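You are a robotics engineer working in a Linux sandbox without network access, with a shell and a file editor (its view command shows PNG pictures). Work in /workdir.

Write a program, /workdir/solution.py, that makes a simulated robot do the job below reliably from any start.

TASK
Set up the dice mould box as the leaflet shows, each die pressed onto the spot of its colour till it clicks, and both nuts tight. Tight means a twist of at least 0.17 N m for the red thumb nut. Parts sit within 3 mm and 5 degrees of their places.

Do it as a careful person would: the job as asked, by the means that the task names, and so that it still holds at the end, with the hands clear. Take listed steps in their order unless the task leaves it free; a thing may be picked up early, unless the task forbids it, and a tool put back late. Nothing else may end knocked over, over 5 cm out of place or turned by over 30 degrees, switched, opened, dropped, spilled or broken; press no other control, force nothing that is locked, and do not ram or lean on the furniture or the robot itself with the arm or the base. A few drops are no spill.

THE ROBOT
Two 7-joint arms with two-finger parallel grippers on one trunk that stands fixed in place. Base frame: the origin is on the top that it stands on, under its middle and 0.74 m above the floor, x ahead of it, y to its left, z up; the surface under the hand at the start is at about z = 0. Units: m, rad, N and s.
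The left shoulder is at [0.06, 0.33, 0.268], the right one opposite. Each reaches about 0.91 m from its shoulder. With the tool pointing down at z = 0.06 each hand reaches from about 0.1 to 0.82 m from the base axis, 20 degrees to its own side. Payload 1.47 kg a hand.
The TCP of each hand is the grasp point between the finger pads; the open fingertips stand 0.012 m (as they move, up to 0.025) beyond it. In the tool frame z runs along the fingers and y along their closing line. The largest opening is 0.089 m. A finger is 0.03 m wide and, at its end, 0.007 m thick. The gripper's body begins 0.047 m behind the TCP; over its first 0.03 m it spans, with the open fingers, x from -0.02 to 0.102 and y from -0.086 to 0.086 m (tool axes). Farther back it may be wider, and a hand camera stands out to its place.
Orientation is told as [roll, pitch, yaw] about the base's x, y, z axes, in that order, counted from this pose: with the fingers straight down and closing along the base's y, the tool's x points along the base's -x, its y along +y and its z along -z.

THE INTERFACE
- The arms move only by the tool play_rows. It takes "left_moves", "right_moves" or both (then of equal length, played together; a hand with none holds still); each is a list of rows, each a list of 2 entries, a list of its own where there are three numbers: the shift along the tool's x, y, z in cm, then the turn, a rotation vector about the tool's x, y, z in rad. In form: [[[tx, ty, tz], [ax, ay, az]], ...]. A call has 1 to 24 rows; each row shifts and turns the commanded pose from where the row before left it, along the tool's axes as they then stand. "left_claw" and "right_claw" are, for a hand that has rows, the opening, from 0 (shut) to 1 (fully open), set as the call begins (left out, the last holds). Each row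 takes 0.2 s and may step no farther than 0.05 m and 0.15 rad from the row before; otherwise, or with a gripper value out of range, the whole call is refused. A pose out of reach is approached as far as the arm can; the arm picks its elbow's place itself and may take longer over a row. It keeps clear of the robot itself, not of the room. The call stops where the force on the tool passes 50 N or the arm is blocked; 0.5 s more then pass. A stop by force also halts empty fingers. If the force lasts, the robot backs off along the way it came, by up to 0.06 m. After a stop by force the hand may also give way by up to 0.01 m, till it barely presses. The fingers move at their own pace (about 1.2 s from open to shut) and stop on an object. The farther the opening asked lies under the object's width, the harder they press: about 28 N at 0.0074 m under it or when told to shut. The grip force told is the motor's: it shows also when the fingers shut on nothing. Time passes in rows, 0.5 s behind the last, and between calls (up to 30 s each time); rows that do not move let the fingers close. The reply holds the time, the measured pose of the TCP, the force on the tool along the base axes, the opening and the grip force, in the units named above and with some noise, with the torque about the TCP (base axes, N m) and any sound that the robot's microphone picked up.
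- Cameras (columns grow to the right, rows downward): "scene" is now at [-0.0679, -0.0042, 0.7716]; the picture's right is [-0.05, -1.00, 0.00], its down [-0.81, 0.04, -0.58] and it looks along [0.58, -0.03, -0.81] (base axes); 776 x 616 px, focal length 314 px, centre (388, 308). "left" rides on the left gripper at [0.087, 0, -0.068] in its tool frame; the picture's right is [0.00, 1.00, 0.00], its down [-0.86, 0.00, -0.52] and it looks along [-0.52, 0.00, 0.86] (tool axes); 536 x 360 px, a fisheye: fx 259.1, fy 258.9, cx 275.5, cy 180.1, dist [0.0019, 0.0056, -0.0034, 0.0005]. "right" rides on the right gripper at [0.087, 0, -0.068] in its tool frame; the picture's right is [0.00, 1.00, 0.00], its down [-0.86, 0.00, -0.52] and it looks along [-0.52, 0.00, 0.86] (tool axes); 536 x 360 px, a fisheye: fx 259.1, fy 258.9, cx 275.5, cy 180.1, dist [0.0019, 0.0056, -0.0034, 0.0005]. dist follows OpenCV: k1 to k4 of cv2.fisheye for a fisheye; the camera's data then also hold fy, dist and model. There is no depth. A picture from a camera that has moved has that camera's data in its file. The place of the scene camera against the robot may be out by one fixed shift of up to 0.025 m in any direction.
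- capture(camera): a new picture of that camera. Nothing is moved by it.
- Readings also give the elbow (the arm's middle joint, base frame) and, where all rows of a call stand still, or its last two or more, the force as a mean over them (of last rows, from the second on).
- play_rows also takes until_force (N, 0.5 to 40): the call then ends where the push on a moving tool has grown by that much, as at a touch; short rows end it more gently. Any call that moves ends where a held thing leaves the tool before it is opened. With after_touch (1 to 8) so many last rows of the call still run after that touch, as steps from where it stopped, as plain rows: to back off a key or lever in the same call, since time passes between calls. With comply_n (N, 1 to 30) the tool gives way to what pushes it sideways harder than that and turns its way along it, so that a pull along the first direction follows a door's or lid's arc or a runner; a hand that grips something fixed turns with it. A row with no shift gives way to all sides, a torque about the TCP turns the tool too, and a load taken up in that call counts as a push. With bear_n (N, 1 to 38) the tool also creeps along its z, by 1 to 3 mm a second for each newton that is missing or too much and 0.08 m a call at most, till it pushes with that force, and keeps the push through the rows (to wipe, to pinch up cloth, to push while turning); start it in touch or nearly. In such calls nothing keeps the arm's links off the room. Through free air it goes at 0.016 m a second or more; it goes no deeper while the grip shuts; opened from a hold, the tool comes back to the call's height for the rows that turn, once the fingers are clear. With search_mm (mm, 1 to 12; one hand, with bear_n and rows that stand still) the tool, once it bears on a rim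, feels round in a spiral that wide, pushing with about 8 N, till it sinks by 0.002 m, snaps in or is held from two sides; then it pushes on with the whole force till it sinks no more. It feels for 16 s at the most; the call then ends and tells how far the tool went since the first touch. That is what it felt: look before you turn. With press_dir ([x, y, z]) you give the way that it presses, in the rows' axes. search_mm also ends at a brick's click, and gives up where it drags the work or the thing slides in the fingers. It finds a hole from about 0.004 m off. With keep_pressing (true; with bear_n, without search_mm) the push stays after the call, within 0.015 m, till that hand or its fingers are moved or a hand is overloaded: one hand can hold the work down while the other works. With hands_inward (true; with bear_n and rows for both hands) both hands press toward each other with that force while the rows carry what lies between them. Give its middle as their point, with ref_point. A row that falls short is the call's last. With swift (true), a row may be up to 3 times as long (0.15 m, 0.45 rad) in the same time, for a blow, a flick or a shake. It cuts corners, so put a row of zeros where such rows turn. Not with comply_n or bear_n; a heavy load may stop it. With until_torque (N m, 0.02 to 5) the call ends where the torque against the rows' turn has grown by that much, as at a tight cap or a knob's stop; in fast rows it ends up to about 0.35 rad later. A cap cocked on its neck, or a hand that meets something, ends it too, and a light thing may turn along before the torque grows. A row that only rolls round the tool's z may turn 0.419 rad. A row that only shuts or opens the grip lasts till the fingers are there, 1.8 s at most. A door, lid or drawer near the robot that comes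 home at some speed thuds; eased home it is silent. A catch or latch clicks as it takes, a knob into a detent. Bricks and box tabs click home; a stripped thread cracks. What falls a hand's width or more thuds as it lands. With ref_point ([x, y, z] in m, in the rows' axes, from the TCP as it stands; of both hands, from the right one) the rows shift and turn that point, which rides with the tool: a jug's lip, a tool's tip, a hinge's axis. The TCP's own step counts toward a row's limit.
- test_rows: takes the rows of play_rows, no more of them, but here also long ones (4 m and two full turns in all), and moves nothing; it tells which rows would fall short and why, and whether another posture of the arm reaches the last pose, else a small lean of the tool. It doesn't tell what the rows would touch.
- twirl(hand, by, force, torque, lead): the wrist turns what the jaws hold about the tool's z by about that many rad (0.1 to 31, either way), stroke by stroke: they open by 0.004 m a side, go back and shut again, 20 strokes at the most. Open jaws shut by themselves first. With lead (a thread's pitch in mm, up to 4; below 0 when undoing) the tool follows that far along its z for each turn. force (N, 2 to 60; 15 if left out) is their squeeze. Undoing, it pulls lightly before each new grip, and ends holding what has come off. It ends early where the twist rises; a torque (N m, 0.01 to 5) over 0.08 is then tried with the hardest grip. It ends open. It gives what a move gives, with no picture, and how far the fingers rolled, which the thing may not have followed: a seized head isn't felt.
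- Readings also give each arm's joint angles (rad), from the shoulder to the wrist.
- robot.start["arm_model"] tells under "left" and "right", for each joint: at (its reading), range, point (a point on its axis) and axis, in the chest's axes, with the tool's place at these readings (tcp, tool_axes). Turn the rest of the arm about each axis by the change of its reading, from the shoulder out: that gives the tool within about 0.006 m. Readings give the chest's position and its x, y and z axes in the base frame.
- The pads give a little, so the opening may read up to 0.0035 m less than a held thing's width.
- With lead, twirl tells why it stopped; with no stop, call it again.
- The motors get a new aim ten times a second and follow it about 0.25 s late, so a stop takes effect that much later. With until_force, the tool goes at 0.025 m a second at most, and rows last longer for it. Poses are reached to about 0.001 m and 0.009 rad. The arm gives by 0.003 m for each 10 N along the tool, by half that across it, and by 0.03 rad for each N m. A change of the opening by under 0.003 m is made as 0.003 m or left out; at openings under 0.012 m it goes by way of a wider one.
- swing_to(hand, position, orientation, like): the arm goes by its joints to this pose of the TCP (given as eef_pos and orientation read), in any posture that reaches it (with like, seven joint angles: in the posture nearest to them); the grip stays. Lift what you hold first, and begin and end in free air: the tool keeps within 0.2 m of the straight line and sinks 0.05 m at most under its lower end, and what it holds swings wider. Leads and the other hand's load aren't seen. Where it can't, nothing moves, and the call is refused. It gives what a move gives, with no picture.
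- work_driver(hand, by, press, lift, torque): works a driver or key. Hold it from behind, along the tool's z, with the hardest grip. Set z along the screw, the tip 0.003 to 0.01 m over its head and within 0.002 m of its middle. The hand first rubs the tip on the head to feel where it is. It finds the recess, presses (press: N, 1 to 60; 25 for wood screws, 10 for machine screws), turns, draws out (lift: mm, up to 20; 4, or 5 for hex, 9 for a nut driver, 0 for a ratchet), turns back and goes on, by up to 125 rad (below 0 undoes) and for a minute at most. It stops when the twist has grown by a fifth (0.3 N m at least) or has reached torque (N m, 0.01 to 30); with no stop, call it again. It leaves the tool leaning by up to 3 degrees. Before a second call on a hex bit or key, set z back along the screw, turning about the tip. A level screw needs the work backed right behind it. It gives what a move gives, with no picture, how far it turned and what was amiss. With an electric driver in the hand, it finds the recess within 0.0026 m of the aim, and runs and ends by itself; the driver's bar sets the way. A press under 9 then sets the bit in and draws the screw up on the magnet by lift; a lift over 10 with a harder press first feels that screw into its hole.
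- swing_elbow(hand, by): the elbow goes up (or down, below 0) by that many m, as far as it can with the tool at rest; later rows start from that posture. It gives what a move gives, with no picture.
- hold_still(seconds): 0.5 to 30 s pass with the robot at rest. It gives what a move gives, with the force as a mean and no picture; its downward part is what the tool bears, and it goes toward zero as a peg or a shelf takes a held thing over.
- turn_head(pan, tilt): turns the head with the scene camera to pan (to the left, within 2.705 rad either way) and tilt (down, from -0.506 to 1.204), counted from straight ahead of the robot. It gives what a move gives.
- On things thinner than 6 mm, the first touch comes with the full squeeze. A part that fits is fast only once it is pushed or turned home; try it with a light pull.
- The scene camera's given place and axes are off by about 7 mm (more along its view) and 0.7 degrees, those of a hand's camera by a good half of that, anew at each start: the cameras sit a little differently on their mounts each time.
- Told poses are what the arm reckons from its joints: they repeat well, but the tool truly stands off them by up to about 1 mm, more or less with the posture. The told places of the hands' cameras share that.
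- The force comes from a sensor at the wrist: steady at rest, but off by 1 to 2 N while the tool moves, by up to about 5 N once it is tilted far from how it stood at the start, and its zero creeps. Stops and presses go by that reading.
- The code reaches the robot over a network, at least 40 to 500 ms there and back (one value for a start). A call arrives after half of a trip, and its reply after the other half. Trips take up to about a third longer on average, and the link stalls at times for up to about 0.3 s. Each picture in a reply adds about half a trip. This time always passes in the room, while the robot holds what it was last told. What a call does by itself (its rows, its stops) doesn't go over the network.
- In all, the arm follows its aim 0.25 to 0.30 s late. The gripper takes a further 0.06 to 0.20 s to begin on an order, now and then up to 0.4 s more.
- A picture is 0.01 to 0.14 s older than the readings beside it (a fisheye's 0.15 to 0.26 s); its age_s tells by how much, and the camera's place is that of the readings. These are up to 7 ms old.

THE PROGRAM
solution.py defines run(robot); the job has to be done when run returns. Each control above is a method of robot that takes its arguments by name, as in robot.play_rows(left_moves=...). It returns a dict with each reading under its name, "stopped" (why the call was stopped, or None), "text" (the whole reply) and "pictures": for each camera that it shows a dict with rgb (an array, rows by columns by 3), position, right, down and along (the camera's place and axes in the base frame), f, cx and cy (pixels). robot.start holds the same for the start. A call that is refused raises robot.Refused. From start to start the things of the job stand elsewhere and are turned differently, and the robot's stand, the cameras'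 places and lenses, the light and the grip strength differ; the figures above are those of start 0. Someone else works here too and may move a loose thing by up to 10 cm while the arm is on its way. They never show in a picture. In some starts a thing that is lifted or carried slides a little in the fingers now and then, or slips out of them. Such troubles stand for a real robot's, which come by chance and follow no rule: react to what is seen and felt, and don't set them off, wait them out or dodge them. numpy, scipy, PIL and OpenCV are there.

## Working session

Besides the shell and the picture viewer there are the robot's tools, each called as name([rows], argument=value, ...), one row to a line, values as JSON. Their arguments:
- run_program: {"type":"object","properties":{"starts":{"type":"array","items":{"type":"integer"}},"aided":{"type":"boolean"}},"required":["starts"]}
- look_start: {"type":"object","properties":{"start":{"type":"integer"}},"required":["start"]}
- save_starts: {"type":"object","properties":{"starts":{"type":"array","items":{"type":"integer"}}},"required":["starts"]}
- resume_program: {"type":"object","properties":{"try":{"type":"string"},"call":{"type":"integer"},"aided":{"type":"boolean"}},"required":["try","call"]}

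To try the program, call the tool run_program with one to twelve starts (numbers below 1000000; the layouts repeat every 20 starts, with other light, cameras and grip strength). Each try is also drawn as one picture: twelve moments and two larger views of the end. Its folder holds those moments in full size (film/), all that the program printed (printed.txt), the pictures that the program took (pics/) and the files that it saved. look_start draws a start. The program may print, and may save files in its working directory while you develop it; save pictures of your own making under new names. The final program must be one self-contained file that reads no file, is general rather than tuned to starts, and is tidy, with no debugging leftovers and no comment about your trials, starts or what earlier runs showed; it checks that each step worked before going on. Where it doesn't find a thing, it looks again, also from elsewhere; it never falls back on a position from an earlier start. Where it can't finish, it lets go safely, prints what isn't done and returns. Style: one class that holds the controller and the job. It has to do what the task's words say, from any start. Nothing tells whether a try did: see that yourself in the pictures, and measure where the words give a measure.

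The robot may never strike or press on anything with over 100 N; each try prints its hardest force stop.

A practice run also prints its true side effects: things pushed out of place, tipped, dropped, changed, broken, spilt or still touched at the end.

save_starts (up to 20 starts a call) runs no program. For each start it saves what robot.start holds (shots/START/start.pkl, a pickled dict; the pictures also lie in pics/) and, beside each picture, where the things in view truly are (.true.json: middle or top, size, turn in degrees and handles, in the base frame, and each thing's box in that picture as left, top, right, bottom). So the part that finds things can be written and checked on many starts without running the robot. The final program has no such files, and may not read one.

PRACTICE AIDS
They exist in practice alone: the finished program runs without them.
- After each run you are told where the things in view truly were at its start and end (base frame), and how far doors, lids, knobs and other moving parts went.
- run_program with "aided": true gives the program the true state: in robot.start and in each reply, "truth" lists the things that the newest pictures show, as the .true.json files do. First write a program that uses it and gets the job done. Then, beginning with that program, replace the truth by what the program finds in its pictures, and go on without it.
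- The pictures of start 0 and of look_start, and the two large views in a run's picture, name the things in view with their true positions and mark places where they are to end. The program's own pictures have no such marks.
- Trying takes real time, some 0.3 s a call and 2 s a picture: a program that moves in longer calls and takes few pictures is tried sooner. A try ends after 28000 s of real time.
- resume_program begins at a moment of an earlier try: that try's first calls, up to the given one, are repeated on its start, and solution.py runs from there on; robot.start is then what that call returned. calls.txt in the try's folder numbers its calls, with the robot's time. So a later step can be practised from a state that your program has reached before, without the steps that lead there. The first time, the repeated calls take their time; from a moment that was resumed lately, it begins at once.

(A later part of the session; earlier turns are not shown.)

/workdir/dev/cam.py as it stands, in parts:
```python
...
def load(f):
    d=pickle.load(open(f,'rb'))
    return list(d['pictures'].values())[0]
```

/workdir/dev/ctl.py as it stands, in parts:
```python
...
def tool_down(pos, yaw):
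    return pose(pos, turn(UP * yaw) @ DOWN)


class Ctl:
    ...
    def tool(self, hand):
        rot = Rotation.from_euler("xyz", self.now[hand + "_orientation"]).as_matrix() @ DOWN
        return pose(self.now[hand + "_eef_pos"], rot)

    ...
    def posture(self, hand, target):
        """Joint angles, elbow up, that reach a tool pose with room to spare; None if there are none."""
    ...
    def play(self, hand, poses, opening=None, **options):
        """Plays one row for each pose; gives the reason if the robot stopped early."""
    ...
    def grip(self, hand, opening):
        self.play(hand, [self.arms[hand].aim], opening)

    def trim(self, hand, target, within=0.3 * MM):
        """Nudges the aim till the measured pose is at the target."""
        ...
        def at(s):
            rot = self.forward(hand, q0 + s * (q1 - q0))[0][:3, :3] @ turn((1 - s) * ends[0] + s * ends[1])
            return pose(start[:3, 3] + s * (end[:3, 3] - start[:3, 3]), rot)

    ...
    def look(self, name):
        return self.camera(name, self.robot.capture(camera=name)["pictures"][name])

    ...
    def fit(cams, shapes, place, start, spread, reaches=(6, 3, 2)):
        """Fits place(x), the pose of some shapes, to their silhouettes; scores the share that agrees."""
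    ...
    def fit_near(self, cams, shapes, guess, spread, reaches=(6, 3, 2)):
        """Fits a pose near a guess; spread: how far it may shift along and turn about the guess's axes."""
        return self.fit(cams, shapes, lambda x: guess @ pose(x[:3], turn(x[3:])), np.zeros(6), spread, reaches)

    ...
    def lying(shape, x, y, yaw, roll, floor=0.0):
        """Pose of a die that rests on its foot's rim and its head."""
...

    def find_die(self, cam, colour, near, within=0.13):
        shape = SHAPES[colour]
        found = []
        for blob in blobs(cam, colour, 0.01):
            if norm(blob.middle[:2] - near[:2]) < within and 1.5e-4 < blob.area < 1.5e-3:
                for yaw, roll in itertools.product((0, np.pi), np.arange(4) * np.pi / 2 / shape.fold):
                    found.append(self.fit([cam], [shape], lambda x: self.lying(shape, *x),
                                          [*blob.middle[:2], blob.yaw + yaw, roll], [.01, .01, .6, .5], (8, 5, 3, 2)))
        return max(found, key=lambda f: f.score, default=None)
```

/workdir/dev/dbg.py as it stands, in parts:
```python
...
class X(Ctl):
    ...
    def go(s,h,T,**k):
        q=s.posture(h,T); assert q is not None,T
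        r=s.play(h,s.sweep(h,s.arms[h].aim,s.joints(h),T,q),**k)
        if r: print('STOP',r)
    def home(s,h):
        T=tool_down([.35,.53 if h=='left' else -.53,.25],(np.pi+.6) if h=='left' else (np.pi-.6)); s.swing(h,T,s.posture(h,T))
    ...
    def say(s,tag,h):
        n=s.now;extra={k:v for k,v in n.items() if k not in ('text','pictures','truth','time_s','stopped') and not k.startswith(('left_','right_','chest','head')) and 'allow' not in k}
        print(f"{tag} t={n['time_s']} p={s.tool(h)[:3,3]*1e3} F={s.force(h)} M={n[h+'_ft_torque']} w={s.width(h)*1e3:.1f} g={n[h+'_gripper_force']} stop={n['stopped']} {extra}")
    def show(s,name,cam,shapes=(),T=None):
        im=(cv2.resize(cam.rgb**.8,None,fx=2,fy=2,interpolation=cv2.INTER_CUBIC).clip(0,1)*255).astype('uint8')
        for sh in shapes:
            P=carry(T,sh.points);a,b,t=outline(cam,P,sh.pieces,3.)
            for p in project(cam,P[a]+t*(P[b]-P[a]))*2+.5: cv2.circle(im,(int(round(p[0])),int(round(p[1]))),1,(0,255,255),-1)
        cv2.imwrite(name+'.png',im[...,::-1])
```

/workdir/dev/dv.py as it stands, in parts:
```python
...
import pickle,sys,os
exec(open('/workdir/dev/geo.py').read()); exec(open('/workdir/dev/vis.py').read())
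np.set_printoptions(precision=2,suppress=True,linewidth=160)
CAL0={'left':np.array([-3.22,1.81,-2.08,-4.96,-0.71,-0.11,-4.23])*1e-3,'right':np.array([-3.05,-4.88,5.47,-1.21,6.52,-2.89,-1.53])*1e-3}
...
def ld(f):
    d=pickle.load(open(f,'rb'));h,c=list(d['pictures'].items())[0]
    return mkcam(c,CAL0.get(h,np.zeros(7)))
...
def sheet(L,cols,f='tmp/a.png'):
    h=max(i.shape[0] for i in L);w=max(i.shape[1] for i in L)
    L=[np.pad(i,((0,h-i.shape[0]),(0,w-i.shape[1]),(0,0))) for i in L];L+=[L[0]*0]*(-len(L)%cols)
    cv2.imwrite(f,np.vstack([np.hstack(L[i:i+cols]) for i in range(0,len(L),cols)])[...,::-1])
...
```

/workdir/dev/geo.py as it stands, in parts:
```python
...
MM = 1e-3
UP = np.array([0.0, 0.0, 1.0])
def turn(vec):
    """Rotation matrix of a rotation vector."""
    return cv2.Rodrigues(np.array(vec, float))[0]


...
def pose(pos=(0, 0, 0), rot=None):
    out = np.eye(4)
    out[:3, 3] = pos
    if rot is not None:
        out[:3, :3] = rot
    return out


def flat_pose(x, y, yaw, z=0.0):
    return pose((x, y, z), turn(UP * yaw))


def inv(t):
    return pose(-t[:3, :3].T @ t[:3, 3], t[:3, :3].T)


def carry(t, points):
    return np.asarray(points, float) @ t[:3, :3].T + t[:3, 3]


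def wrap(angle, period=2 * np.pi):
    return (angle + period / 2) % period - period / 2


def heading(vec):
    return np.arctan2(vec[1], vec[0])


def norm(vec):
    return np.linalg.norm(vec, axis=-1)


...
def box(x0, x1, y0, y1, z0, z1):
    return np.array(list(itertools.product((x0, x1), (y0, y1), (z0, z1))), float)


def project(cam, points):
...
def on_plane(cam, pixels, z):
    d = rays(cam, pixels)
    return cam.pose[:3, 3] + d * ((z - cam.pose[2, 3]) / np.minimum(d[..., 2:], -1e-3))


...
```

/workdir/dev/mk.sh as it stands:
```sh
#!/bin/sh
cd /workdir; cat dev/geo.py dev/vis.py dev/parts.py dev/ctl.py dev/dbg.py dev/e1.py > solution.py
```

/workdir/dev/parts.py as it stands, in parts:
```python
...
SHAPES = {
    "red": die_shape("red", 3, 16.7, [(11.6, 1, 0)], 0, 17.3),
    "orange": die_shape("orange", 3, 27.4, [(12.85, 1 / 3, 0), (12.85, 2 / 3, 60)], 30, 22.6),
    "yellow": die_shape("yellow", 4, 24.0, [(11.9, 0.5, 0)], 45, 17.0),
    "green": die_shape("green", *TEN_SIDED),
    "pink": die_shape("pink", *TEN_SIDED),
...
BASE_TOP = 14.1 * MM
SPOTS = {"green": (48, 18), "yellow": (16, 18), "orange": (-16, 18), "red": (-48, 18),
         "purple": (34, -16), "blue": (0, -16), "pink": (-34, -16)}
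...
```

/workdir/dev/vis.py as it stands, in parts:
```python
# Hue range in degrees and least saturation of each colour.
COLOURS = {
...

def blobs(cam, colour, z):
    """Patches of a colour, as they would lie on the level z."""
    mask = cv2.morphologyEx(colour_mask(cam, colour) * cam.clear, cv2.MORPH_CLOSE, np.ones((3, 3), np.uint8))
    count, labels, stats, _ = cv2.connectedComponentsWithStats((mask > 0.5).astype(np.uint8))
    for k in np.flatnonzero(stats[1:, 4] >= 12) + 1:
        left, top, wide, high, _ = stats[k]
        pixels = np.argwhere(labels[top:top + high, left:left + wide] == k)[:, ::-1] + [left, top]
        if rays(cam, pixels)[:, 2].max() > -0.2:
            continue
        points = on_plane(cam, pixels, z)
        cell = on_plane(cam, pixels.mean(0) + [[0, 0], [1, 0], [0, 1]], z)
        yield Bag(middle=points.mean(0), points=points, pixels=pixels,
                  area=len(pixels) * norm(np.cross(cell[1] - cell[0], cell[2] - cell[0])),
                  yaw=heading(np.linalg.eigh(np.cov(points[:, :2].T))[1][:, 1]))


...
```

View /workdir/tmp/a.png

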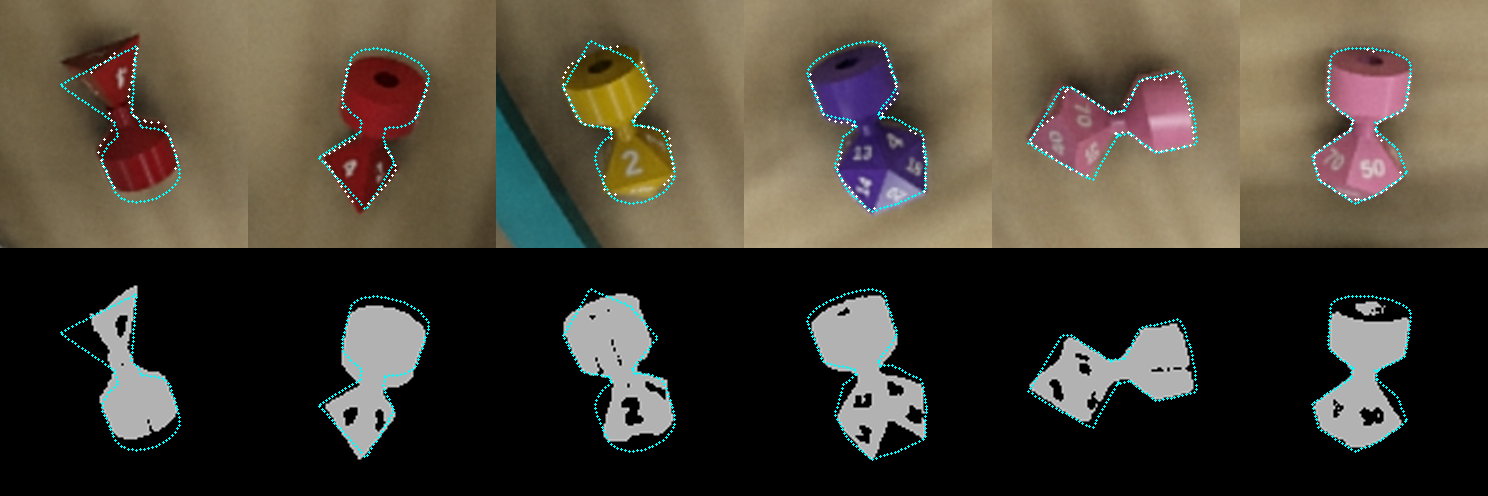

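```bash
cd /workdir; export OMP_NUM_THREADS=1 OPENBLAS_NUM_THREADS=1
python - <<'E'
s=open('dev/vis.py').read()
a=s.index('# Hue range'); b=s.index('def blobs')
s='''# Hue range in degrees of each colour, and the saturation or else the chroma that it has at least.
COLOURS = {
    "red": (-12, 10, 0.52, 0.3), "orange": (11, 30, 0.64, 0.36), "yellow": (36, 62, 0.64, 0.4),
    "green": (85, 158, 0.33, 0.2), "teal": (163, 205, 0.30, 0.2), "blue": (207, 243, 0.33, 0.2),
    "purple": (247, 295, 0.22, 0.2), "pink": (-50, -5, 0.2, 0.2),
}


def colour_mask(cam, colour):
    """Pixels of a colour (1.0 or 0.0), worked out once a picture."""
    if colour not in cam.masks:
        hue, sat, val = np.moveaxis(cam.hsv, -1, 0)
        if colour == "black":
            mask = val < 0.21
        else:
            low, high, least, chroma = COLOURS[colour]
            mask = ((hue - low) % 360 <= high - low) & ((sat > least) | (sat * val > chroma)) & (val > 0.1)
            if colour == "pink":
                mask &= (sat < 0.62) | (hue < 345) & (hue > 180)
        cam.masks[colour] = mask.astype(np.float32)
    return cam.masks[colour]


def paint(image, pixels, pieces, value):
    for piece in pieces:
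        hull = cv2.convexHull(np.round(pixels[piece].clip(-4000, 4000) * 8).astype(np.int32))
        cv2.fillConvexPoly(image, hull, value, shift=3)
    return image


def slide(cam, shape, at, reach):
    """Slides a pose on its level to where its silhouette covers its colour best; gives (score, shift)."""
    points = carry(at, shape.points)
    pixels = project(cam, points)
    if np.ptp(pixels, axis=0).max() > 700:
        return -1.0, np.zeros(2)
    corner = np.floor(pixels.min(0)) - 5
    size = (np.ceil(pixels.max(0)) + 6 - corner).astype(int)
    inside = paint(np.zeros(size[::-1], np.float32), pixels - corner, shape.pieces, 1.0)
    band = cv2.dilate(inside, np.ones((7, 7), np.uint8)) - inside
    template = inside / max(inside.sum(), 1) - band / max(band.sum(), 1)
    move = np.float32([[1, 0, reach - corner[0]], [0, 1, reach - corner[1]]])
    window = cv2.warpAffine((colour_mask(cam, shape.colour) - 0.5) * cam.clear, move, size + 2 * reach)
    _, score, _, best = cv2.minMaxLoc(cv2.matchTemplate(window, template, cv2.TM_CCORR))
    middle = points.mean(0)
    return score, (on_plane(cam, project(cam, middle) + best - reach, middle[2]) - middle)[:2]


'''+s[b:]
open('dev/vis.py','w').write(s)
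s=open('dev/ctl.py').read()
a=s.index('    def find_die')
s=s[:a]+'''    def find_die(self, cam, colour, near, within=0.13):
        shape = SHAPES[colour]
        found = []
        for blob in blobs(cam, colour, 0.01):
            if norm(blob.middle[:2] - near[:2]) < within and 1e-4 < blob.area < 2e-3:
                tries = []
                for yaw, roll in itertools.product(np.arange(20) * np.pi / 10, np.arange(4) * np.pi / 2 / shape.fold):
                    score, shift = slide(cam, shape, self.lying(shape, *blob.middle[:2], yaw, roll), 14)
                    tries.append((score, *(blob.middle[:2] + shift), yaw, roll))
                for _, *start in sorted(tries)[-4:]:
                    found.append(self.fit([cam], [shape], lambda x: self.lying(shape, *x), start, [.01, .01, .6, .5], (6, 4, 3, 2)))
        return max(found, key=lambda f: f.score, default=None)
'''
open('dev/ctl.py','w').write(s)
E
cat > tmp/t1.py <<'E'
import time
exec(open('dev/dv.py').read());exec(open('dev/parts.py').read());exec(open('dev/ctl.py').read())
s=Ctl(Bag(start=pickle.load(open('shots/0/start.pkl','rb'))))
D={'red':(0.336,-0.128),'yellow':(0.528,-0.232),'blue':(0.566,-0.173),'pink':(0.552,-0.325),'orange':(0.613,-0.339),'green':(0.664,-0.368),'purple':(0.56,-0.434)}
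for k,p in D.items():
    for j in range(4):
        f=f'runs/008_start0/{k}{j}.pkl'
        if not os.path.exists(f): continue
        c=ld(f);t=time.time();r=s.find_die(c,k,np.array(p))
        print(k,j,'%.2f'%r.score,r.x[:2]*1e3,np.degrees(wrap(r.x[2])).round(1),(np.degrees(r.x[3])%(360/SHAPES[k].fold)).round(1),'%.2fs'%(time.time()-t))
E
timeout 200 python tmp/t1.py
```

```text
red 1 0.63 [ 334.98 -124.93] 86.8 61.7 0.13s
red 2 0.85 [ 334.81 -124.45] 85.5 59.5 0.12s
red 3 0.82 [ 334.65 -124.63] 86.6 60.1 0.13s
yellow 0 0.61 [ 527.73 -232.21] -95.2 45.9 0.12s
yellow 1 0.71 [ 527.76 -232.12] -95.5 45.1 0.13s
yellow 2 0.78 [ 527.65 -231.91] -95.4 47.8 0.13s
yellow 3 0.84 [ 527.92 -231.96] -96.2 45.5 0.12s
blue 0 0.76 [ 565.13 -172.76] 87.5 119.4 0.13s
blue 1 0.78 [ 565.28 -172.58] 86.6 119.4 0.12s
blue 2 0.88 [ 564.97 -172.8 ] 86.0 2.4 0.13s
blue 3 0.82 [ 565.19 -172.87] 86.4 119.8 0.13s
pink 0 0.72 [ 550.95 -324.86] 165.8 52.2 0.12s
pink 1 0.74 [ 550.84 -324.81] 164.8 53.5 0.13s
pink 2 0.54 [ 550.79 -323.96] 164.3 45.0 0.12s
pink 3 0.76 [ 550.73 -324.75] 167.3 59.4 0.13s
orange 0 0.86 [ 612.3  -340.37] 96.0 86.1 0.13s
orange 1 0.76 [ 612.67 -340.45] 95.6 86.5 0.13s
orange 2 0.88 [ 612.35 -340.2 ] 95.4 87.2 0.13s
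orange 3 0.70 [ 612.36 -340.54] 95.5 86.5 0.13s
green 0 0.87 [ 663.67 -367.11] 52.6 50.2 0.12s
green 1 0.74 [ 663.35 -367.  ] 52.0 51.9 0.12s
green 2 0.75 [ 663.59 -367.23] 51.2 51.8 0.13s
green 3 0.88 [ 663.66 -367.21] 51.6 53.8 0.12s
purple 0 0.63 [ 559.21 -433.23] -22.0 23.6 0.13s
purple 1 0.82 [ 559.06 -433.43] -21.8 22.8 0.13s
purple 2 0.71 [ 558.94 -433.34] -22.4 24.2 0.12s
purple 3 0.81 [ 559.32 -433.17] -22.6 21.8 0.11s
```

```bash
cd /workdir; export OMP_NUM_THREADS=1 OPENBLAS_NUM_THREADS=1
cat > dev/e1.py <<'E'
def tr(s,tag,c,robot):
    pass
def run(robot):
    s=X(robot);A,B='right','left'
    s.home('right');s.home('left')
    D={'red':(0.336,-0.128),'yellow':(0.528,-0.232),'blue':(0.566,-0.173),'pink':(0.552,-0.325),'orange':(0.613,-0.339),'green':(0.664,-0.368),'purple':(0.56,-0.434)}
    for k in ['green','yellow','orange']:
        S=SHAPES[k];p=np.array(D[k])
        s.go(A,tool_down([*p,.12],np.pi),opening=.035)
        c=s.look(A);f=s.find_die(c,k,p);print(k,f.score,f.x)
        P=f.pose;ax=P[:3,2];at=carry(P,[0,0,-.001])
        G=tool_down([at[0],at[1],.0235],heading(ax)+np.pi)
        if s.posture(A,G) is None: print('flip');G=tool_down([at[0],at[1],.0235],heading(ax))
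        s.go(A,pose([0,0,.08])@G);s.move(A,G,until_force=8);s.say('at',A);s.grip(A,0);s.say('grip',A)
        hold=inv(s.tool(A))@P
        s.shift(A,[0,0,.07])
        c=s.look(A);f=s.fit_near([c],[S],s.tool(A)@hold,[.002,.002,.002,.1,.1,.2]);print('inA',f.x*1e3,f.score);s.show(k+'A',c,[S],f.pose)
        if f.score>.4: hold=inv(s.tool(A))@f.pose
        u=np.array([0,1.,0]);al=np.radians(50);z=np.sin(al)*u-np.cos(al)*UP;a=np.cos(al)*u+np.sin(al)*UP
        x=a*np.sign(hold[0,2]);H=pose([.47,-.2,.1],np.c_[x,np.cross(z,x),z])
        s.go(A,H);s.say('offer',A)
        P=s.tool(A)@hold
        depth=S.waist+ (0.008 if k!='red' else .012)
        opts=[P@tool_down([0,0,S.waist+.0215-.007],S.pinch+j*np.pi/S.fold*(1 if S.fold%2 else 2)+np.pi/2) for j in range(2*S.fold)]
        T=max(opts,key=lambda T:T[0,0]);g=inv(P)@T
        s.go(B,T@pose([0,0,-.04]),opening=.034);s.say('near',B)
        cb=s.look(B);f=s.fit_near([cb],[S],P,[.002,.002,.002,.03,.03,.1]);print('fromB',f.x*1e3,f.score);s.show(k+'B',cb,[S],f.pose)
        if f.score>.3:P=f.pose
        s.move(B,P@g,step=.015);s.say('atB',B);s.grip(B,0);s.say('gripB',B);s.say('   A',A)
        s.grip(A,.03);s.say('openA',B)
        s.move(B,s.arms[B].aim@pose([0,0,-.04]))
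        hold=inv(g)
        s.go(A,tool_down([.5,-.4,.14],np.pi))
        cb=s.look(B);f=s.fit_near([cb],[S],s.tool(B)@hold,[.002,.002,.002,.1,.1,.2]);print('inB',f.x*1e3,f.score);s.show(k+'C',cb,[S],f.pose)
        if f.score>.3:hold=inv(s.tool(B))@f.pose
        seat=s.base@pose([SPOTS[k][0]*MM,SPOTS[k][1]*MM,BASE_TOP])
        rz=heading((inv(g))[:3,0]*[-1,1,0])
        opts=[seat@flat_pose(0,0,t)@inv(hold) for t in np.radians(np.arange(0,360,2))]
        opts=sorted(opts,key=lambda T:-abs(T[:3,1]@s.base[:3,1]))[:2]
        T=s.best(B,opts)
        s.go(B,pose([0,0,.09])@T);s.move(B,pose([0,0,.008])@T);s.trim(B,pose([0,0,.008])@T);print('target',T[:3,3]*1e3)
        cb=s.look(B);f=s.fit_near([cb],[S],s.tool(B)@hold,[.002,.002,.002,.1,.1,.2]);print('hover',f.x*1e3,f.score);s.show(k+'D',cb,[S],f.pose)
        s.shift(B,[0,0,-.012],step=.002,until_force=4);s.say('down',B)
        for F in (8,15,25,36):
            s.play(B,[s.arms[B].aim]*3,bear_n=F);s.say('bear%d'%F,B)
            if 'click' in s.now['text']: print(s.now['text'][-300:]);break
        s.grip(B,.028);s.say('open',B);s.shift(B,[0,0,.07])
        cb=s.look(B);s.show(k+'E',cb)
        s.go(B,tool_down([.45,.2,.18],np.pi))
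E
dev/mk.sh
```

```text
(no output)
```

run_program(starts=[0])

```text
start 0: the program ran to its end; ended at 158 s after 99 calls; force stops 0; side effects: none; picture: runs/011_start0/film.png
truly, at the start (base frame, m): mould base middle [0.526, 0.01, 0.044], turned -150.0 degrees; grooved post middle [0.364, 0.166, 0.029], turned 78.0 degrees; grooved post middle [0.596, 0.255, 0.029], turned -12.0 degrees; grooved post middle [0.338, 0.214, 0.029], turned 29.0 degrees; grooved post middle [0.541, 0.184, 0.029], turned -93.0 degrees; long acrylic wall middle [0.433, 0.275, 0.03], turned 89.0 degrees; long acrylic wall middle [0.489, 0.274, 0.03], turned 89.0 degrees; short acrylic wall middle [0.436, 0.41, 0.03], turned 89.0 degrees; short acrylic wall middle [0.492, 0.409, 0.03], turned 89.0 degrees; clamp frame middle [0.435, -0.3, 0.005], turned 88.0 degrees; red four-sided die middle [0.336, -0.128, 0.006], turned 6.0 degrees; orange six-sided die middle [0.613, -0.339, 0.01], turned -174.0 degrees; yellow eight-sided die middle [0.528, -0.232, 0.009], turned 177.0 degrees; green ten-sided die middle [0.664, -0.368, 0.01], turned -130.0 degrees; pink percentile die middle [0.552, -0.325, 0.01], turned -15.0 degrees; blue twelve-sided die middle [0.566, -0.173, 0.01], turned 177.0 degrees
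truly, at the end (base frame, m): mould base middle [0.526, 0.012, 0.044], turned -150.0 degrees; grooved post middle [0.364, 0.166, 0.029], turned 78.0 degrees; grooved post middle [0.596, 0.255, 0.029], turned -12.0 degrees; grooved post middle [0.338, 0.214, 0.029], turned 29.0 degrees; grooved post middle [0.541, 0.184, 0.029], turned -93.0 degrees; long acrylic wall middle [0.433, 0.275, 0.03], turned 89.0 degrees; long acrylic wall middle [0.489, 0.274, 0.03], turned 89.0 degrees; short acrylic wall middle [0.436, 0.41, 0.03], turned 89.0 degrees; short acrylic wall middle [0.492, 0.409, 0.03], turned 89.0 degrees; clamp frame middle [0.435, -0.3, 0.005], turned 88.0 degrees; red four-sided die middle [0.336, -0.128, 0.006], turned 6.0 degrees; orange six-sided die middle [0.507, -0.165, 0.012], turned 136.0 degrees; yellow eight-sided die middle [0.521, -0.012, 0.033], turned -34.0 degrees; green ten-sided die middle [0.494, -0.028, 0.033], turned -58.0 degrees; pink percentile die middle [0.552, -0.325, 0.01], turned -15.0 degrees; blue twelve-sided die middle [0.566, -0.173, 0.01], turned 177.0 degrees
=[521.5 -13.8  51.3] F=[-14.3    6.73  24.19] M=[0.22, 0.25, 0.03] w=16.9 g=28.1 stop=None {}
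open t=106.2 p=[520.4 -12.4  51.6] F=[-0.39  0.02 -1.92] M=[0.01, -0.01, -0.01] w=28.4 g=0.0 stop=None {}
orange 0.9120542746862204 [ 0.61 -0.34  1.65  1.53]
at t=119.6 p=[ 614.2 -359.3   24.6] F=[-0.3 -0.3  1. ] M=[0.0, 0.0, 0.01] w=34.9 g=0.2 stop=stopped in row 4 (right hand): the force on the tool changed by as much as was asked; the commanded pose now lies on the row's line, as far along as the tool got {'stopped in row 4 (right hand)': "the force on the tool changed by as much as was asked; the commanded pose now lies on the row's line, as far along as the tool got"}
grip t=121.0 p=[ 613.9 -359.2   25.3] F=[-1.12 -0.18  1.91] M=[0.04, 0.04, 0.0] w=17.6 g=28.3 stop=None {}
inA [ 0.23 -0.04 -0.94 14.09 -3.89 -9.92] 0.6412717038424083
offer t=125.7 p=[ 469.6 -201.4  100.8] F=[-0.3 -0.1 -0.2] M=[0.05, -0.02, -0.06] w=17.6 g=28.0 stop=None {}
near t=128.4 p=[ 470.1 -139.4  137.5] F=[0.2 0.5 0.2] M=[-0.06, 0.01, 0.01] w=34.6 g=0.1 stop=None {}
fromB [ 0.08  0.3   0.07  0.02 -3.58 -1.78] 0.5042210499836273
atB t=130.0 p=[ 470.5 -161.8  108.4] F=[0.1 2.  3.1] M=[0.13, -0.05, 0.09] w=41.8 g=11.6 stop=None {}
gripB t=130.9 p=[ 470.4 -162.1  106.5] F=[-0.42  2.71  3.1 ] M=[0.1, -0.03, 0.1] w=41.0 g=18.6 stop=None {}
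   A t=130.9 p=[ 469.9 -202.    99.9] F=[ 0.38 -2.71 -2.9 ] M=[-0.16, 0.04, -0.1] w=17.6 g=27.8 stop=None {}
openA t=131.8 p=[ 470.3 -161.4  105.5] F=[-0.15  1.41  1.43] M=[-0.05, 0.01, 0.0] w=31.3 g=1.2 stop=stopped in row 1 (left hand): the held thing left the tool; the commanded pose is now the measured one {'stopped in row 1 (left hand)': 'the held thing left the tool; the commanded pose is now the measured one'}
inB [0. 0. 0. 0. 0. 0.] 0.0
target [548.13   2.78  56.8 ]
hover [-0.18  0.7  -0.02 -2.4  -0.82 -8.23] 0.013379988119140072
down t=147.9 p=[548.3   2.5  52.9] F=[ 0.  -0.1 -0.2] M=[0.01, 0.01, 0.0] w=0.0 g=23.0 stop=None {}
bear8 t=149.1 p=[549.    2.5  44.4] F=[-0.45  0.19  1.44] M=[0.01, 0.04, 0.0] w=0.0 g=23.1 stop=None {}
bear15 t=150.3 p=[549.1   2.5  44.4] F=[-5.38  3.56 13.08] M=[0.16, 0.19, -0.01] w=0.0 g=22.9 stop=None {}
bear25 t=151.4 p=[549.1   2.5  44.4] F=[-10.62   6.78  23.48] M=[0.25, 0.34, 0.0] w=0.0 g=22.5 stop=None {}
bear36 t=152.6 p=[549.2   2.4  44.4] F=[-16.38  10.14  34.44] M=[0.4, 0.48, -0.02] w=0.0 g=22.7 stop=None {}
open t=154.6 p=[549.2   2.7  44.3] F=[0.05 0.01 0.29] M=[-0.02, 0.01, -0.01] w=28.1 g=0.0 stop=None {}
```

```bash
cd /workdir; cut -c1-260 runs/011_start0/printed.txt | head -50; cat > tmp/m.py <<'E'
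import sys,cv2,numpy as np,glob
# usage: m.py cols scale x0,y0,x1,y1|- files...
cols=int(sys.argv[1]);sc=float(sys.argv[2]);crop=sys.argv[3];L=[]
for f in sys.argv[4:]:
    im=cv2.imread(f)
    if im is None: continue
    if crop!='-':
        a=[int(v) for v in crop.split(',')];im=im[a[1]:a[3],a[0]:a[2]]
    im=cv2.resize(im,None,fx=sc,fy=sc,interpolation=cv2.INTER_AREA if sc<1 else cv2.INTER_CUBIC)
    cv2.putText(im,f.split('/')[-1][:-4][:22],(3,13),0,.45,(255,255,255),1);L.append(im)
h=max(i.shape[0] for i in L);w=max(i.shape[1] for i in L)
L=[np.pad(i,((0,h-i.shape[0]),(0,w-i.shape[1]),(0,0))) for i in L];L+=[L[0]*0]*(-len(L)%cols)
cv2.imwrite('/workdir/tmp/a.png',np.vstack([np.hstack(L[i:i+cols]) for i in range(0,len(L),cols)]))
E
python tmp/m.py 5 .75 340,200,760,640 runs/011_start0/{green,yellow,orange}[A-E].png
```

```text
green 0.755544067100548 [ 0.66 -0.37  0.9   0.96]
at t=16.5 p=[ 651.6 -381.8   24.7] F=[-0.8 -0.3  2.6] M=[0.01, -0.02, -0.01] w=35.3 g=0.0 stop=None {}
grip t=17.9 p=[ 651.9 -381.4   25.3] F=[-0.89  0.29  3.24] M=[0.02, 0.02, 0.0] w=18.0 g=28.1 stop=None {}
inA [ -0.08   0.42  -0.33  10.49   9.19 -48.79] 0.4616819257066062
offer t=22.4 p=[ 469.6 -199.9   99.2] F=[ 0.  -0.3 -0.3] M=[0.07, 0.0, -0.03] w=18.0 g=27.7 stop=None {}
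near t=27.4 p=[ 470.2 -141.   153.6] F=[-0.1  0.3  0.2] M=[-0.05, -0.02, 0.04] w=33.8 g=0.1 stop=None {}
fromB [ -0.87  -0.06   0.88   3.4   -2.37 -20.69] 0.5146756617068595
atB t=28.9 p=[ 471.2 -164.2  122.7] F=[0.1 0.2 0.3] M=[-0.02, 0.0, 0.03] w=33.8 g=0.2 stop=None {}
gripB t=30.3 p=[ 471.3 -163.7  122.6] F=[-0.04  0.54  0.35] M=[-0.03, 0.04, 0.09] w=21.6 g=28.1 stop=None {}
   A t=30.3 p=[ 470.1 -200.3   99.5] F=[-0.15 -0.83 -0.17] M=[0.14, -0.08, -0.06] w=18.0 g=28.2 stop=None {}
openA t=31.4 p=[ 470.5 -163.8  121.9] F=[-0.03  0.32  0.32] M=[0.03, -0.03, 0.05] w=21.6 g=28.3 stop=None {}
inB [ 0.09  0.34 -0.47  5.38 -7.63 58.38] 0.3360246412459807
target [492.64 -29.33  55.07]
hover [  1.14  -0.24  -0.76  -3.88 -10.53 -21.66] 0.12183263170834925
down t=45.7 p=[493.6 -29.6  61.4] F=[-0.1  0.3  0.4] M=[0.01, -0.02, 0.01] w=21.6 g=27.7 stop=stopped in row 5 (left hand): the force on the tool changed by as much as was asked; the commanded pose now lies on the row's line, as far along as the tool got {'sto
bear8 t=46.9 p=[493.6 -29.6  57. ] F=[0.19 0.42 2.79] M=[0.09, 0.02, 0.01] w=21.6 g=27.9 stop=None {}
bear15 t=48.0 p=[494.  -29.4  55.8] F=[-2.86  3.44 12.48] M=[0.17, 0.2, 0.0] w=21.6 g=27.6 stop=None {'heard': 'snap'}
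bear25 t=49.2 p=[494.2 -29.5  55.7] F=[-8.37  8.38 23.66] M=[0.27, 0.18, 0.02] w=21.6 g=28.1 stop=None {}
bear36 t=50.3 p=[494.7 -29.2  50.7] F=[-11.44  11.38  29.66] M=[0.21, 0.18, 0.01] w=21.6 g=28.3 stop=None {}
open t=52.3 p=[494.2 -28.8  50.6] F=[-0.11  0.14  0.25] M=[0.02, -0.01, 0.0] w=28.1 g=0.0 stop=None {}
yellow 0.8057917785971846 [ 0.53 -0.23  4.6   0.79]
at t=65.5 p=[ 529.4 -211.8   24.7] F=[-1.4 -0.5  3.8] M=[-0.07, 0.03, -0.03] w=34.9 g=0.0 stop=None {}
grip t=67.1 p=[ 529.2 -211.3   25.2] F=[-1.39 -0.42  4.71] M=[-0.04, 0.08, 0.0] w=17.6 g=27.3 stop=None {}
inA [ -1.45  -0.18   0.56 -12.32  11.84   1.57] 0.7237804593584728
offer t=76.3 p=[ 469.2 -200.2  100.7] F=[ 0.1 -0.1 -0.1] M=[0.04, 0.02, -0.02] w=17.6 g=28.1 stop=None {}
near t=79.1 p=[ 467.3 -134.2  139.2] F=[-0.4  0.1  0.3] M=[-0.01, -0.06, 0.09] w=33.8 g=0.2 stop=None {}
fromB [ 0.75 -0.82  0.57 19.17 -1.03  7.96] 0.4799356524141324
atB t=80.6 p=[ 468.7 -158.   110.9] F=[-1.9  3.3  6.8] M=[-0.23, -0.1, -0.04] w=34.6 g=1.5 stop=None {}
gripB t=82.0 p=[ 468.2 -161.1  115.6] F=[-2.25  1.81  9.8 ] M=[-0.08, -0.02, 0.07] w=16.9 g=28.2 stop=None {}
   A t=82.0 p=[ 469.5 -199.6   96.9] F=[ 2.05 -1.97 -9.69] M=[-0.34, 0.03, -0.13] w=17.6 g=27.9 stop=None {}
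openA t=83.1 p=[ 470.7 -159.1  114.3] F=[-1.08  1.65 10.44] M=[-0.19, -0.21, 0.11] w=16.9 g=28.1 stop=None {}
inB [ 0.04  1.41 -0.14 17.5  -2.6  31.07] 0.3325238349566816
target [520.62 -12.66  55.26]
hover [  0.73   1.1    0.82   4.08 -21.16  26.94] 0.1870221892342265
down t=99.2 p=[520.8 -13.   53.4] F=[-0.2 -0.8 -7.5] M=[-0.06, -0.01, 0.01] w=16.9 g=28.1 stop=None {}
bear8 t=100.3 p=[521.2 -13.5  52. ] F=[-0.23 -2.25 -3.92] M=[0.16, 0.16, -0.01] w=16.9 g=28.1 stop=None {}
bear15 t=101.5 p=[521.4 -13.8  51.5] F=[-4.17  0.25  3.63] M=[0.17, 0.17, -0.03] w=16.9 g=28.0 stop=None {}
bear25 t=102.6 p=[521.6 -13.8  51.5] F=[-9.34  3.41 13.48] M=[0.19, 0.19, 0.0] w=16.9 g=27.6 stop=None {}
bear36 t=103.8 p=[521.5 -13.8  51.3] F=[-14.3    6.73  24.19] M=[0.22, 0.25, 0.03] w=16.9 g=28.1 stop=None {}
open t=106.2 p=[520.4 -12.4  51.6] F=[-0.39  0.02 -1.92] M=[0.01, -0.01, -0.01] w=28.4 g=0.0 stop=None {}
orange 0.9120542746862204 [ 0.61 -0.34  1.65  1.53]
at t=119.6 p=[ 614.2 -359.3   24.6] F=[-0.3 -0.3  1. ] M=[0.0, 0.0, 0.01] w=34.9 g=0.2 stop=stopped in row 4 (right hand): the force on the tool changed by as much as was asked; the commanded pose now lies on the row's line, as far along as the tool got {'stop
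grip t=121.0 p=[ 613.9 -359.2   25.3] F=[-1.12 -0.18  1.91] M=[0.04, 0.04, 0.0] w=17.6 g=28.3 stop=None {}
inA [ 0.23 -0.04 -0.94 14.09 -3.89 -9.92] 0.6412717038424083
offer t=125.7 p=[ 469.6 -201.4  100.8] F=[-0.3 -0.1 -0.2] M=[0.05, -0.02, -0.06] w=17.6 g=28.0 stop=None {}
near t=128.4 p=[ 470.1 -139.4  137.5] F=[0.2 0.5 0.2] M=[-0.06, 0.01, 0.01] w=34.6 g=0.1 stop=None {}
fromB [ 0.08  0.3   0.07  0.02 -3.58 -1.78] 0.5042210499836273
atB t=130.0 p=[ 470.5 -161.8  108.4] F=[0.1 2.  3.1] M=[0.13, -0.05, 0.09] w=41.8 g=11.6 stop=None {}
gripB t=130.9 p=[ 470.4 -162.1  106.5] F=[-0.42  2.71  3.1 ] M=[0.1, -0.03, 0.1] w=41.0 g=18.6 stop=None {}
   A t=130.9 p=[ 469.9 -202.    99.9] F=[ 0.38 -2.71 -2.9 ] M=[-0.16, 0.04, -0.1] w=17.6 g=27.8 stop=None {}
```

View /workdir/tmp/a.png

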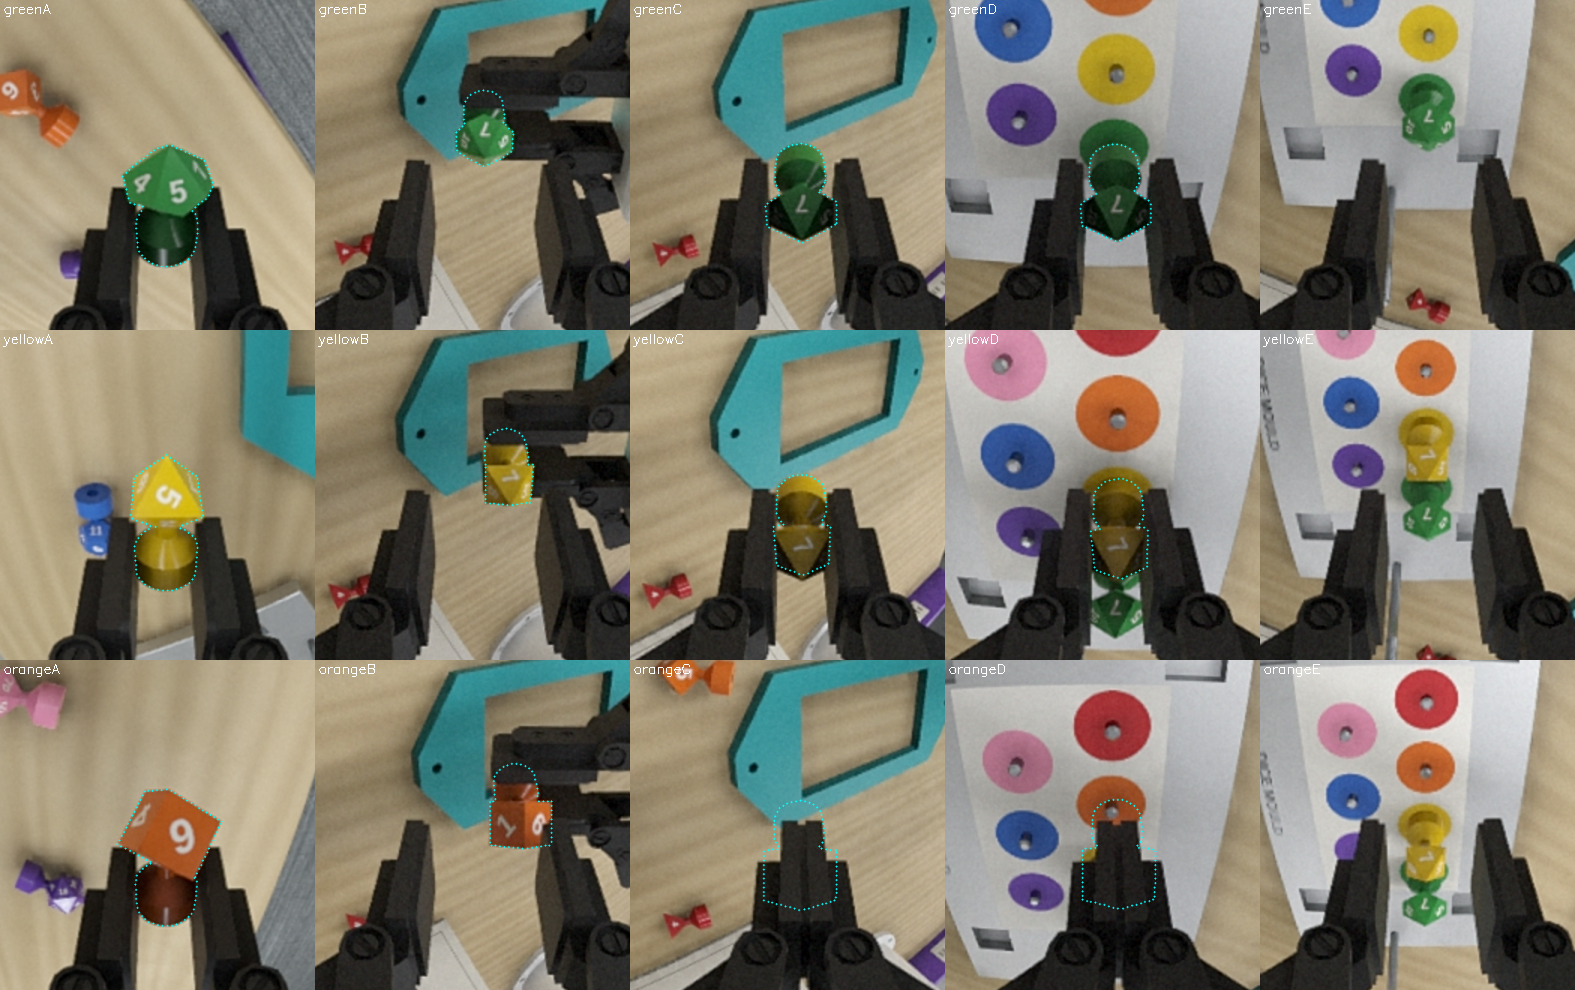

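```bash
cd /workdir; python tmp/m.py 3 1 - runs/008_start0/rack[0-3].png runs/006_start0/rack[01].png
```

```text
(no output)
```

View /workdir/tmp/a.png

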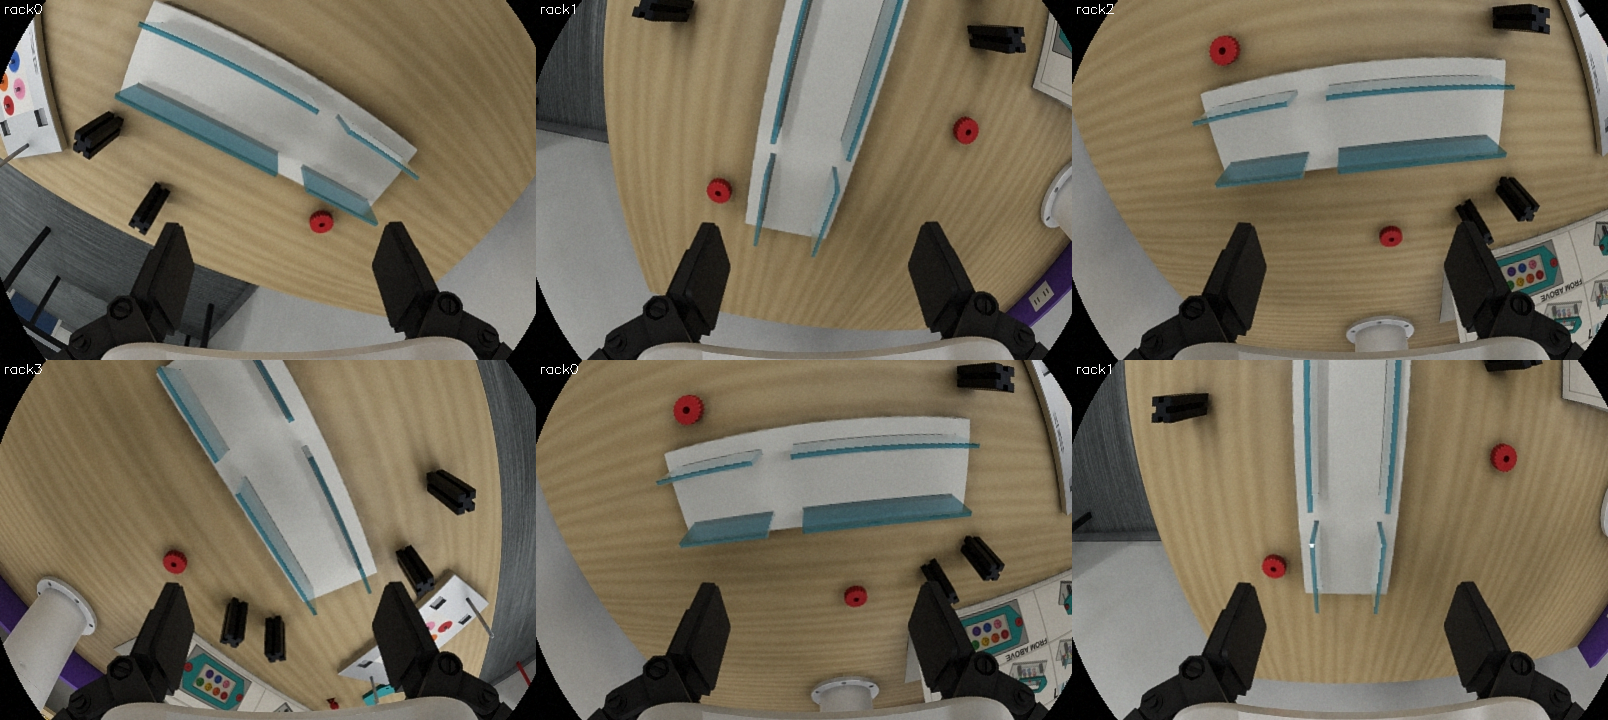

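```bash
cd /workdir; export OMP_NUM_THREADS=1 OPENBLAS_NUM_THREADS=1
cat >> dev/parts.py <<'E'


def finger_tip(opening):
    """How far the fingertips stand beyond the TCP."""
    return 25.4 * MM - 13.4 * MM * (opening / 0.089) ** 3


def gripper_boxes(opening):
    """The hand as boxes (x0, x1, y0, y1, z0, z1) in the tool's axes; the first eight are the fingers."""
    half, tip = opening / 2 / MM, finger_tip(opening) / MM
    finger = [(-16, 16, half, half + 7, tip - 42, tip), (-8.5, 8.5, half, half + 12.5, tip - 42, tip - 11),
              (-17, 17, half, half + 20, tip - 54, tip - 40), (-17, 17, 0, max(half + 29, 50), -60, tip - 52)]
    mirrored = [(x0, x1, -y1, -y0, z0, z1) for x0, x1, y0, y1, z0, z1 in finger]
    body = [(-24, 24, -56, 56, -62, -44), (-39, 39, -56, 56, -150, -58), (30, 113, -17, 17, -115, -64),
            (-61, -30, -15, 15, -136, -82), (-48, 48, -48, 48, -290, -150)]
    return np.array(finger + mirrored + body) * MM
E
cat > tmp/t2.py <<'E'
exec(open('dev/dv.py').read());exec(open('dev/parts.py').read());exec(open('dev/ctl.py').read())
import glob,json
L=[]
fs=sorted(glob.glob('runs/011_start0/pics/*.png'));print(len(fs),fs[:3])
print(open(fs[3][:-4]+'.json').read()[:600])
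T=pose([0.087,0,-0.068],np.array([[0,1,0],[-.8572,0,-.515],[-.515,0,.8572]]).T)
for f,w,h in [('runs/008_start0/rack0.png',.089,'left'),('runs/011_start0/greenA.png',.018,'right'),('runs/011_start0/greenB.png',.0338,'left'),('runs/011_start0/orangeC.png',0,'left')]:
    im=cv2.imread(f)[...,::-1].copy()
    if im.shape[1]<600: im=cv2.resize(im,None,fx=2,fy=2)
    c=ld('runs/008_start0/rack0.pkl' if h=='left' else 'runs/008_start0/red2.pkl');d=CAL0[h];c.pose=T@pose(d[:3],turn(d[3:6]))
    im=((im/255.)**.6*255).astype('uint8')
    for b in gripper_boxes(w)[:10]:
        uv=project(c,box(*b))*2+.5
        cv2.polylines(im,[cv2.convexHull(uv.astype('i4'))],True,(0,255,255),1)
    L.append(im[330:,150:950])
sheet(L,2)
E
python tmp/t2.py
```

```text
21 ['runs/011_start0/pics/000_left.png', 'runs/011_start0/pics/000_right.png', 'runs/011_start0/pics/000_scene.png']
{"position": [0.7512, -0.3686, 0.1876], "right": [-0.004, -1.0, 0.0009], "down": [-0.8549, 0.0038, 0.5188], "along": [-0.5188, 0.0013, -0.8549], "f": 259.1, "cx": 275.5, "cy": 180.1, "fy": 258.9, "dist": [0.0019, 0.0056, -0.0034, 0.0005], "model": "fisheye", "age_s": 0.17}
```

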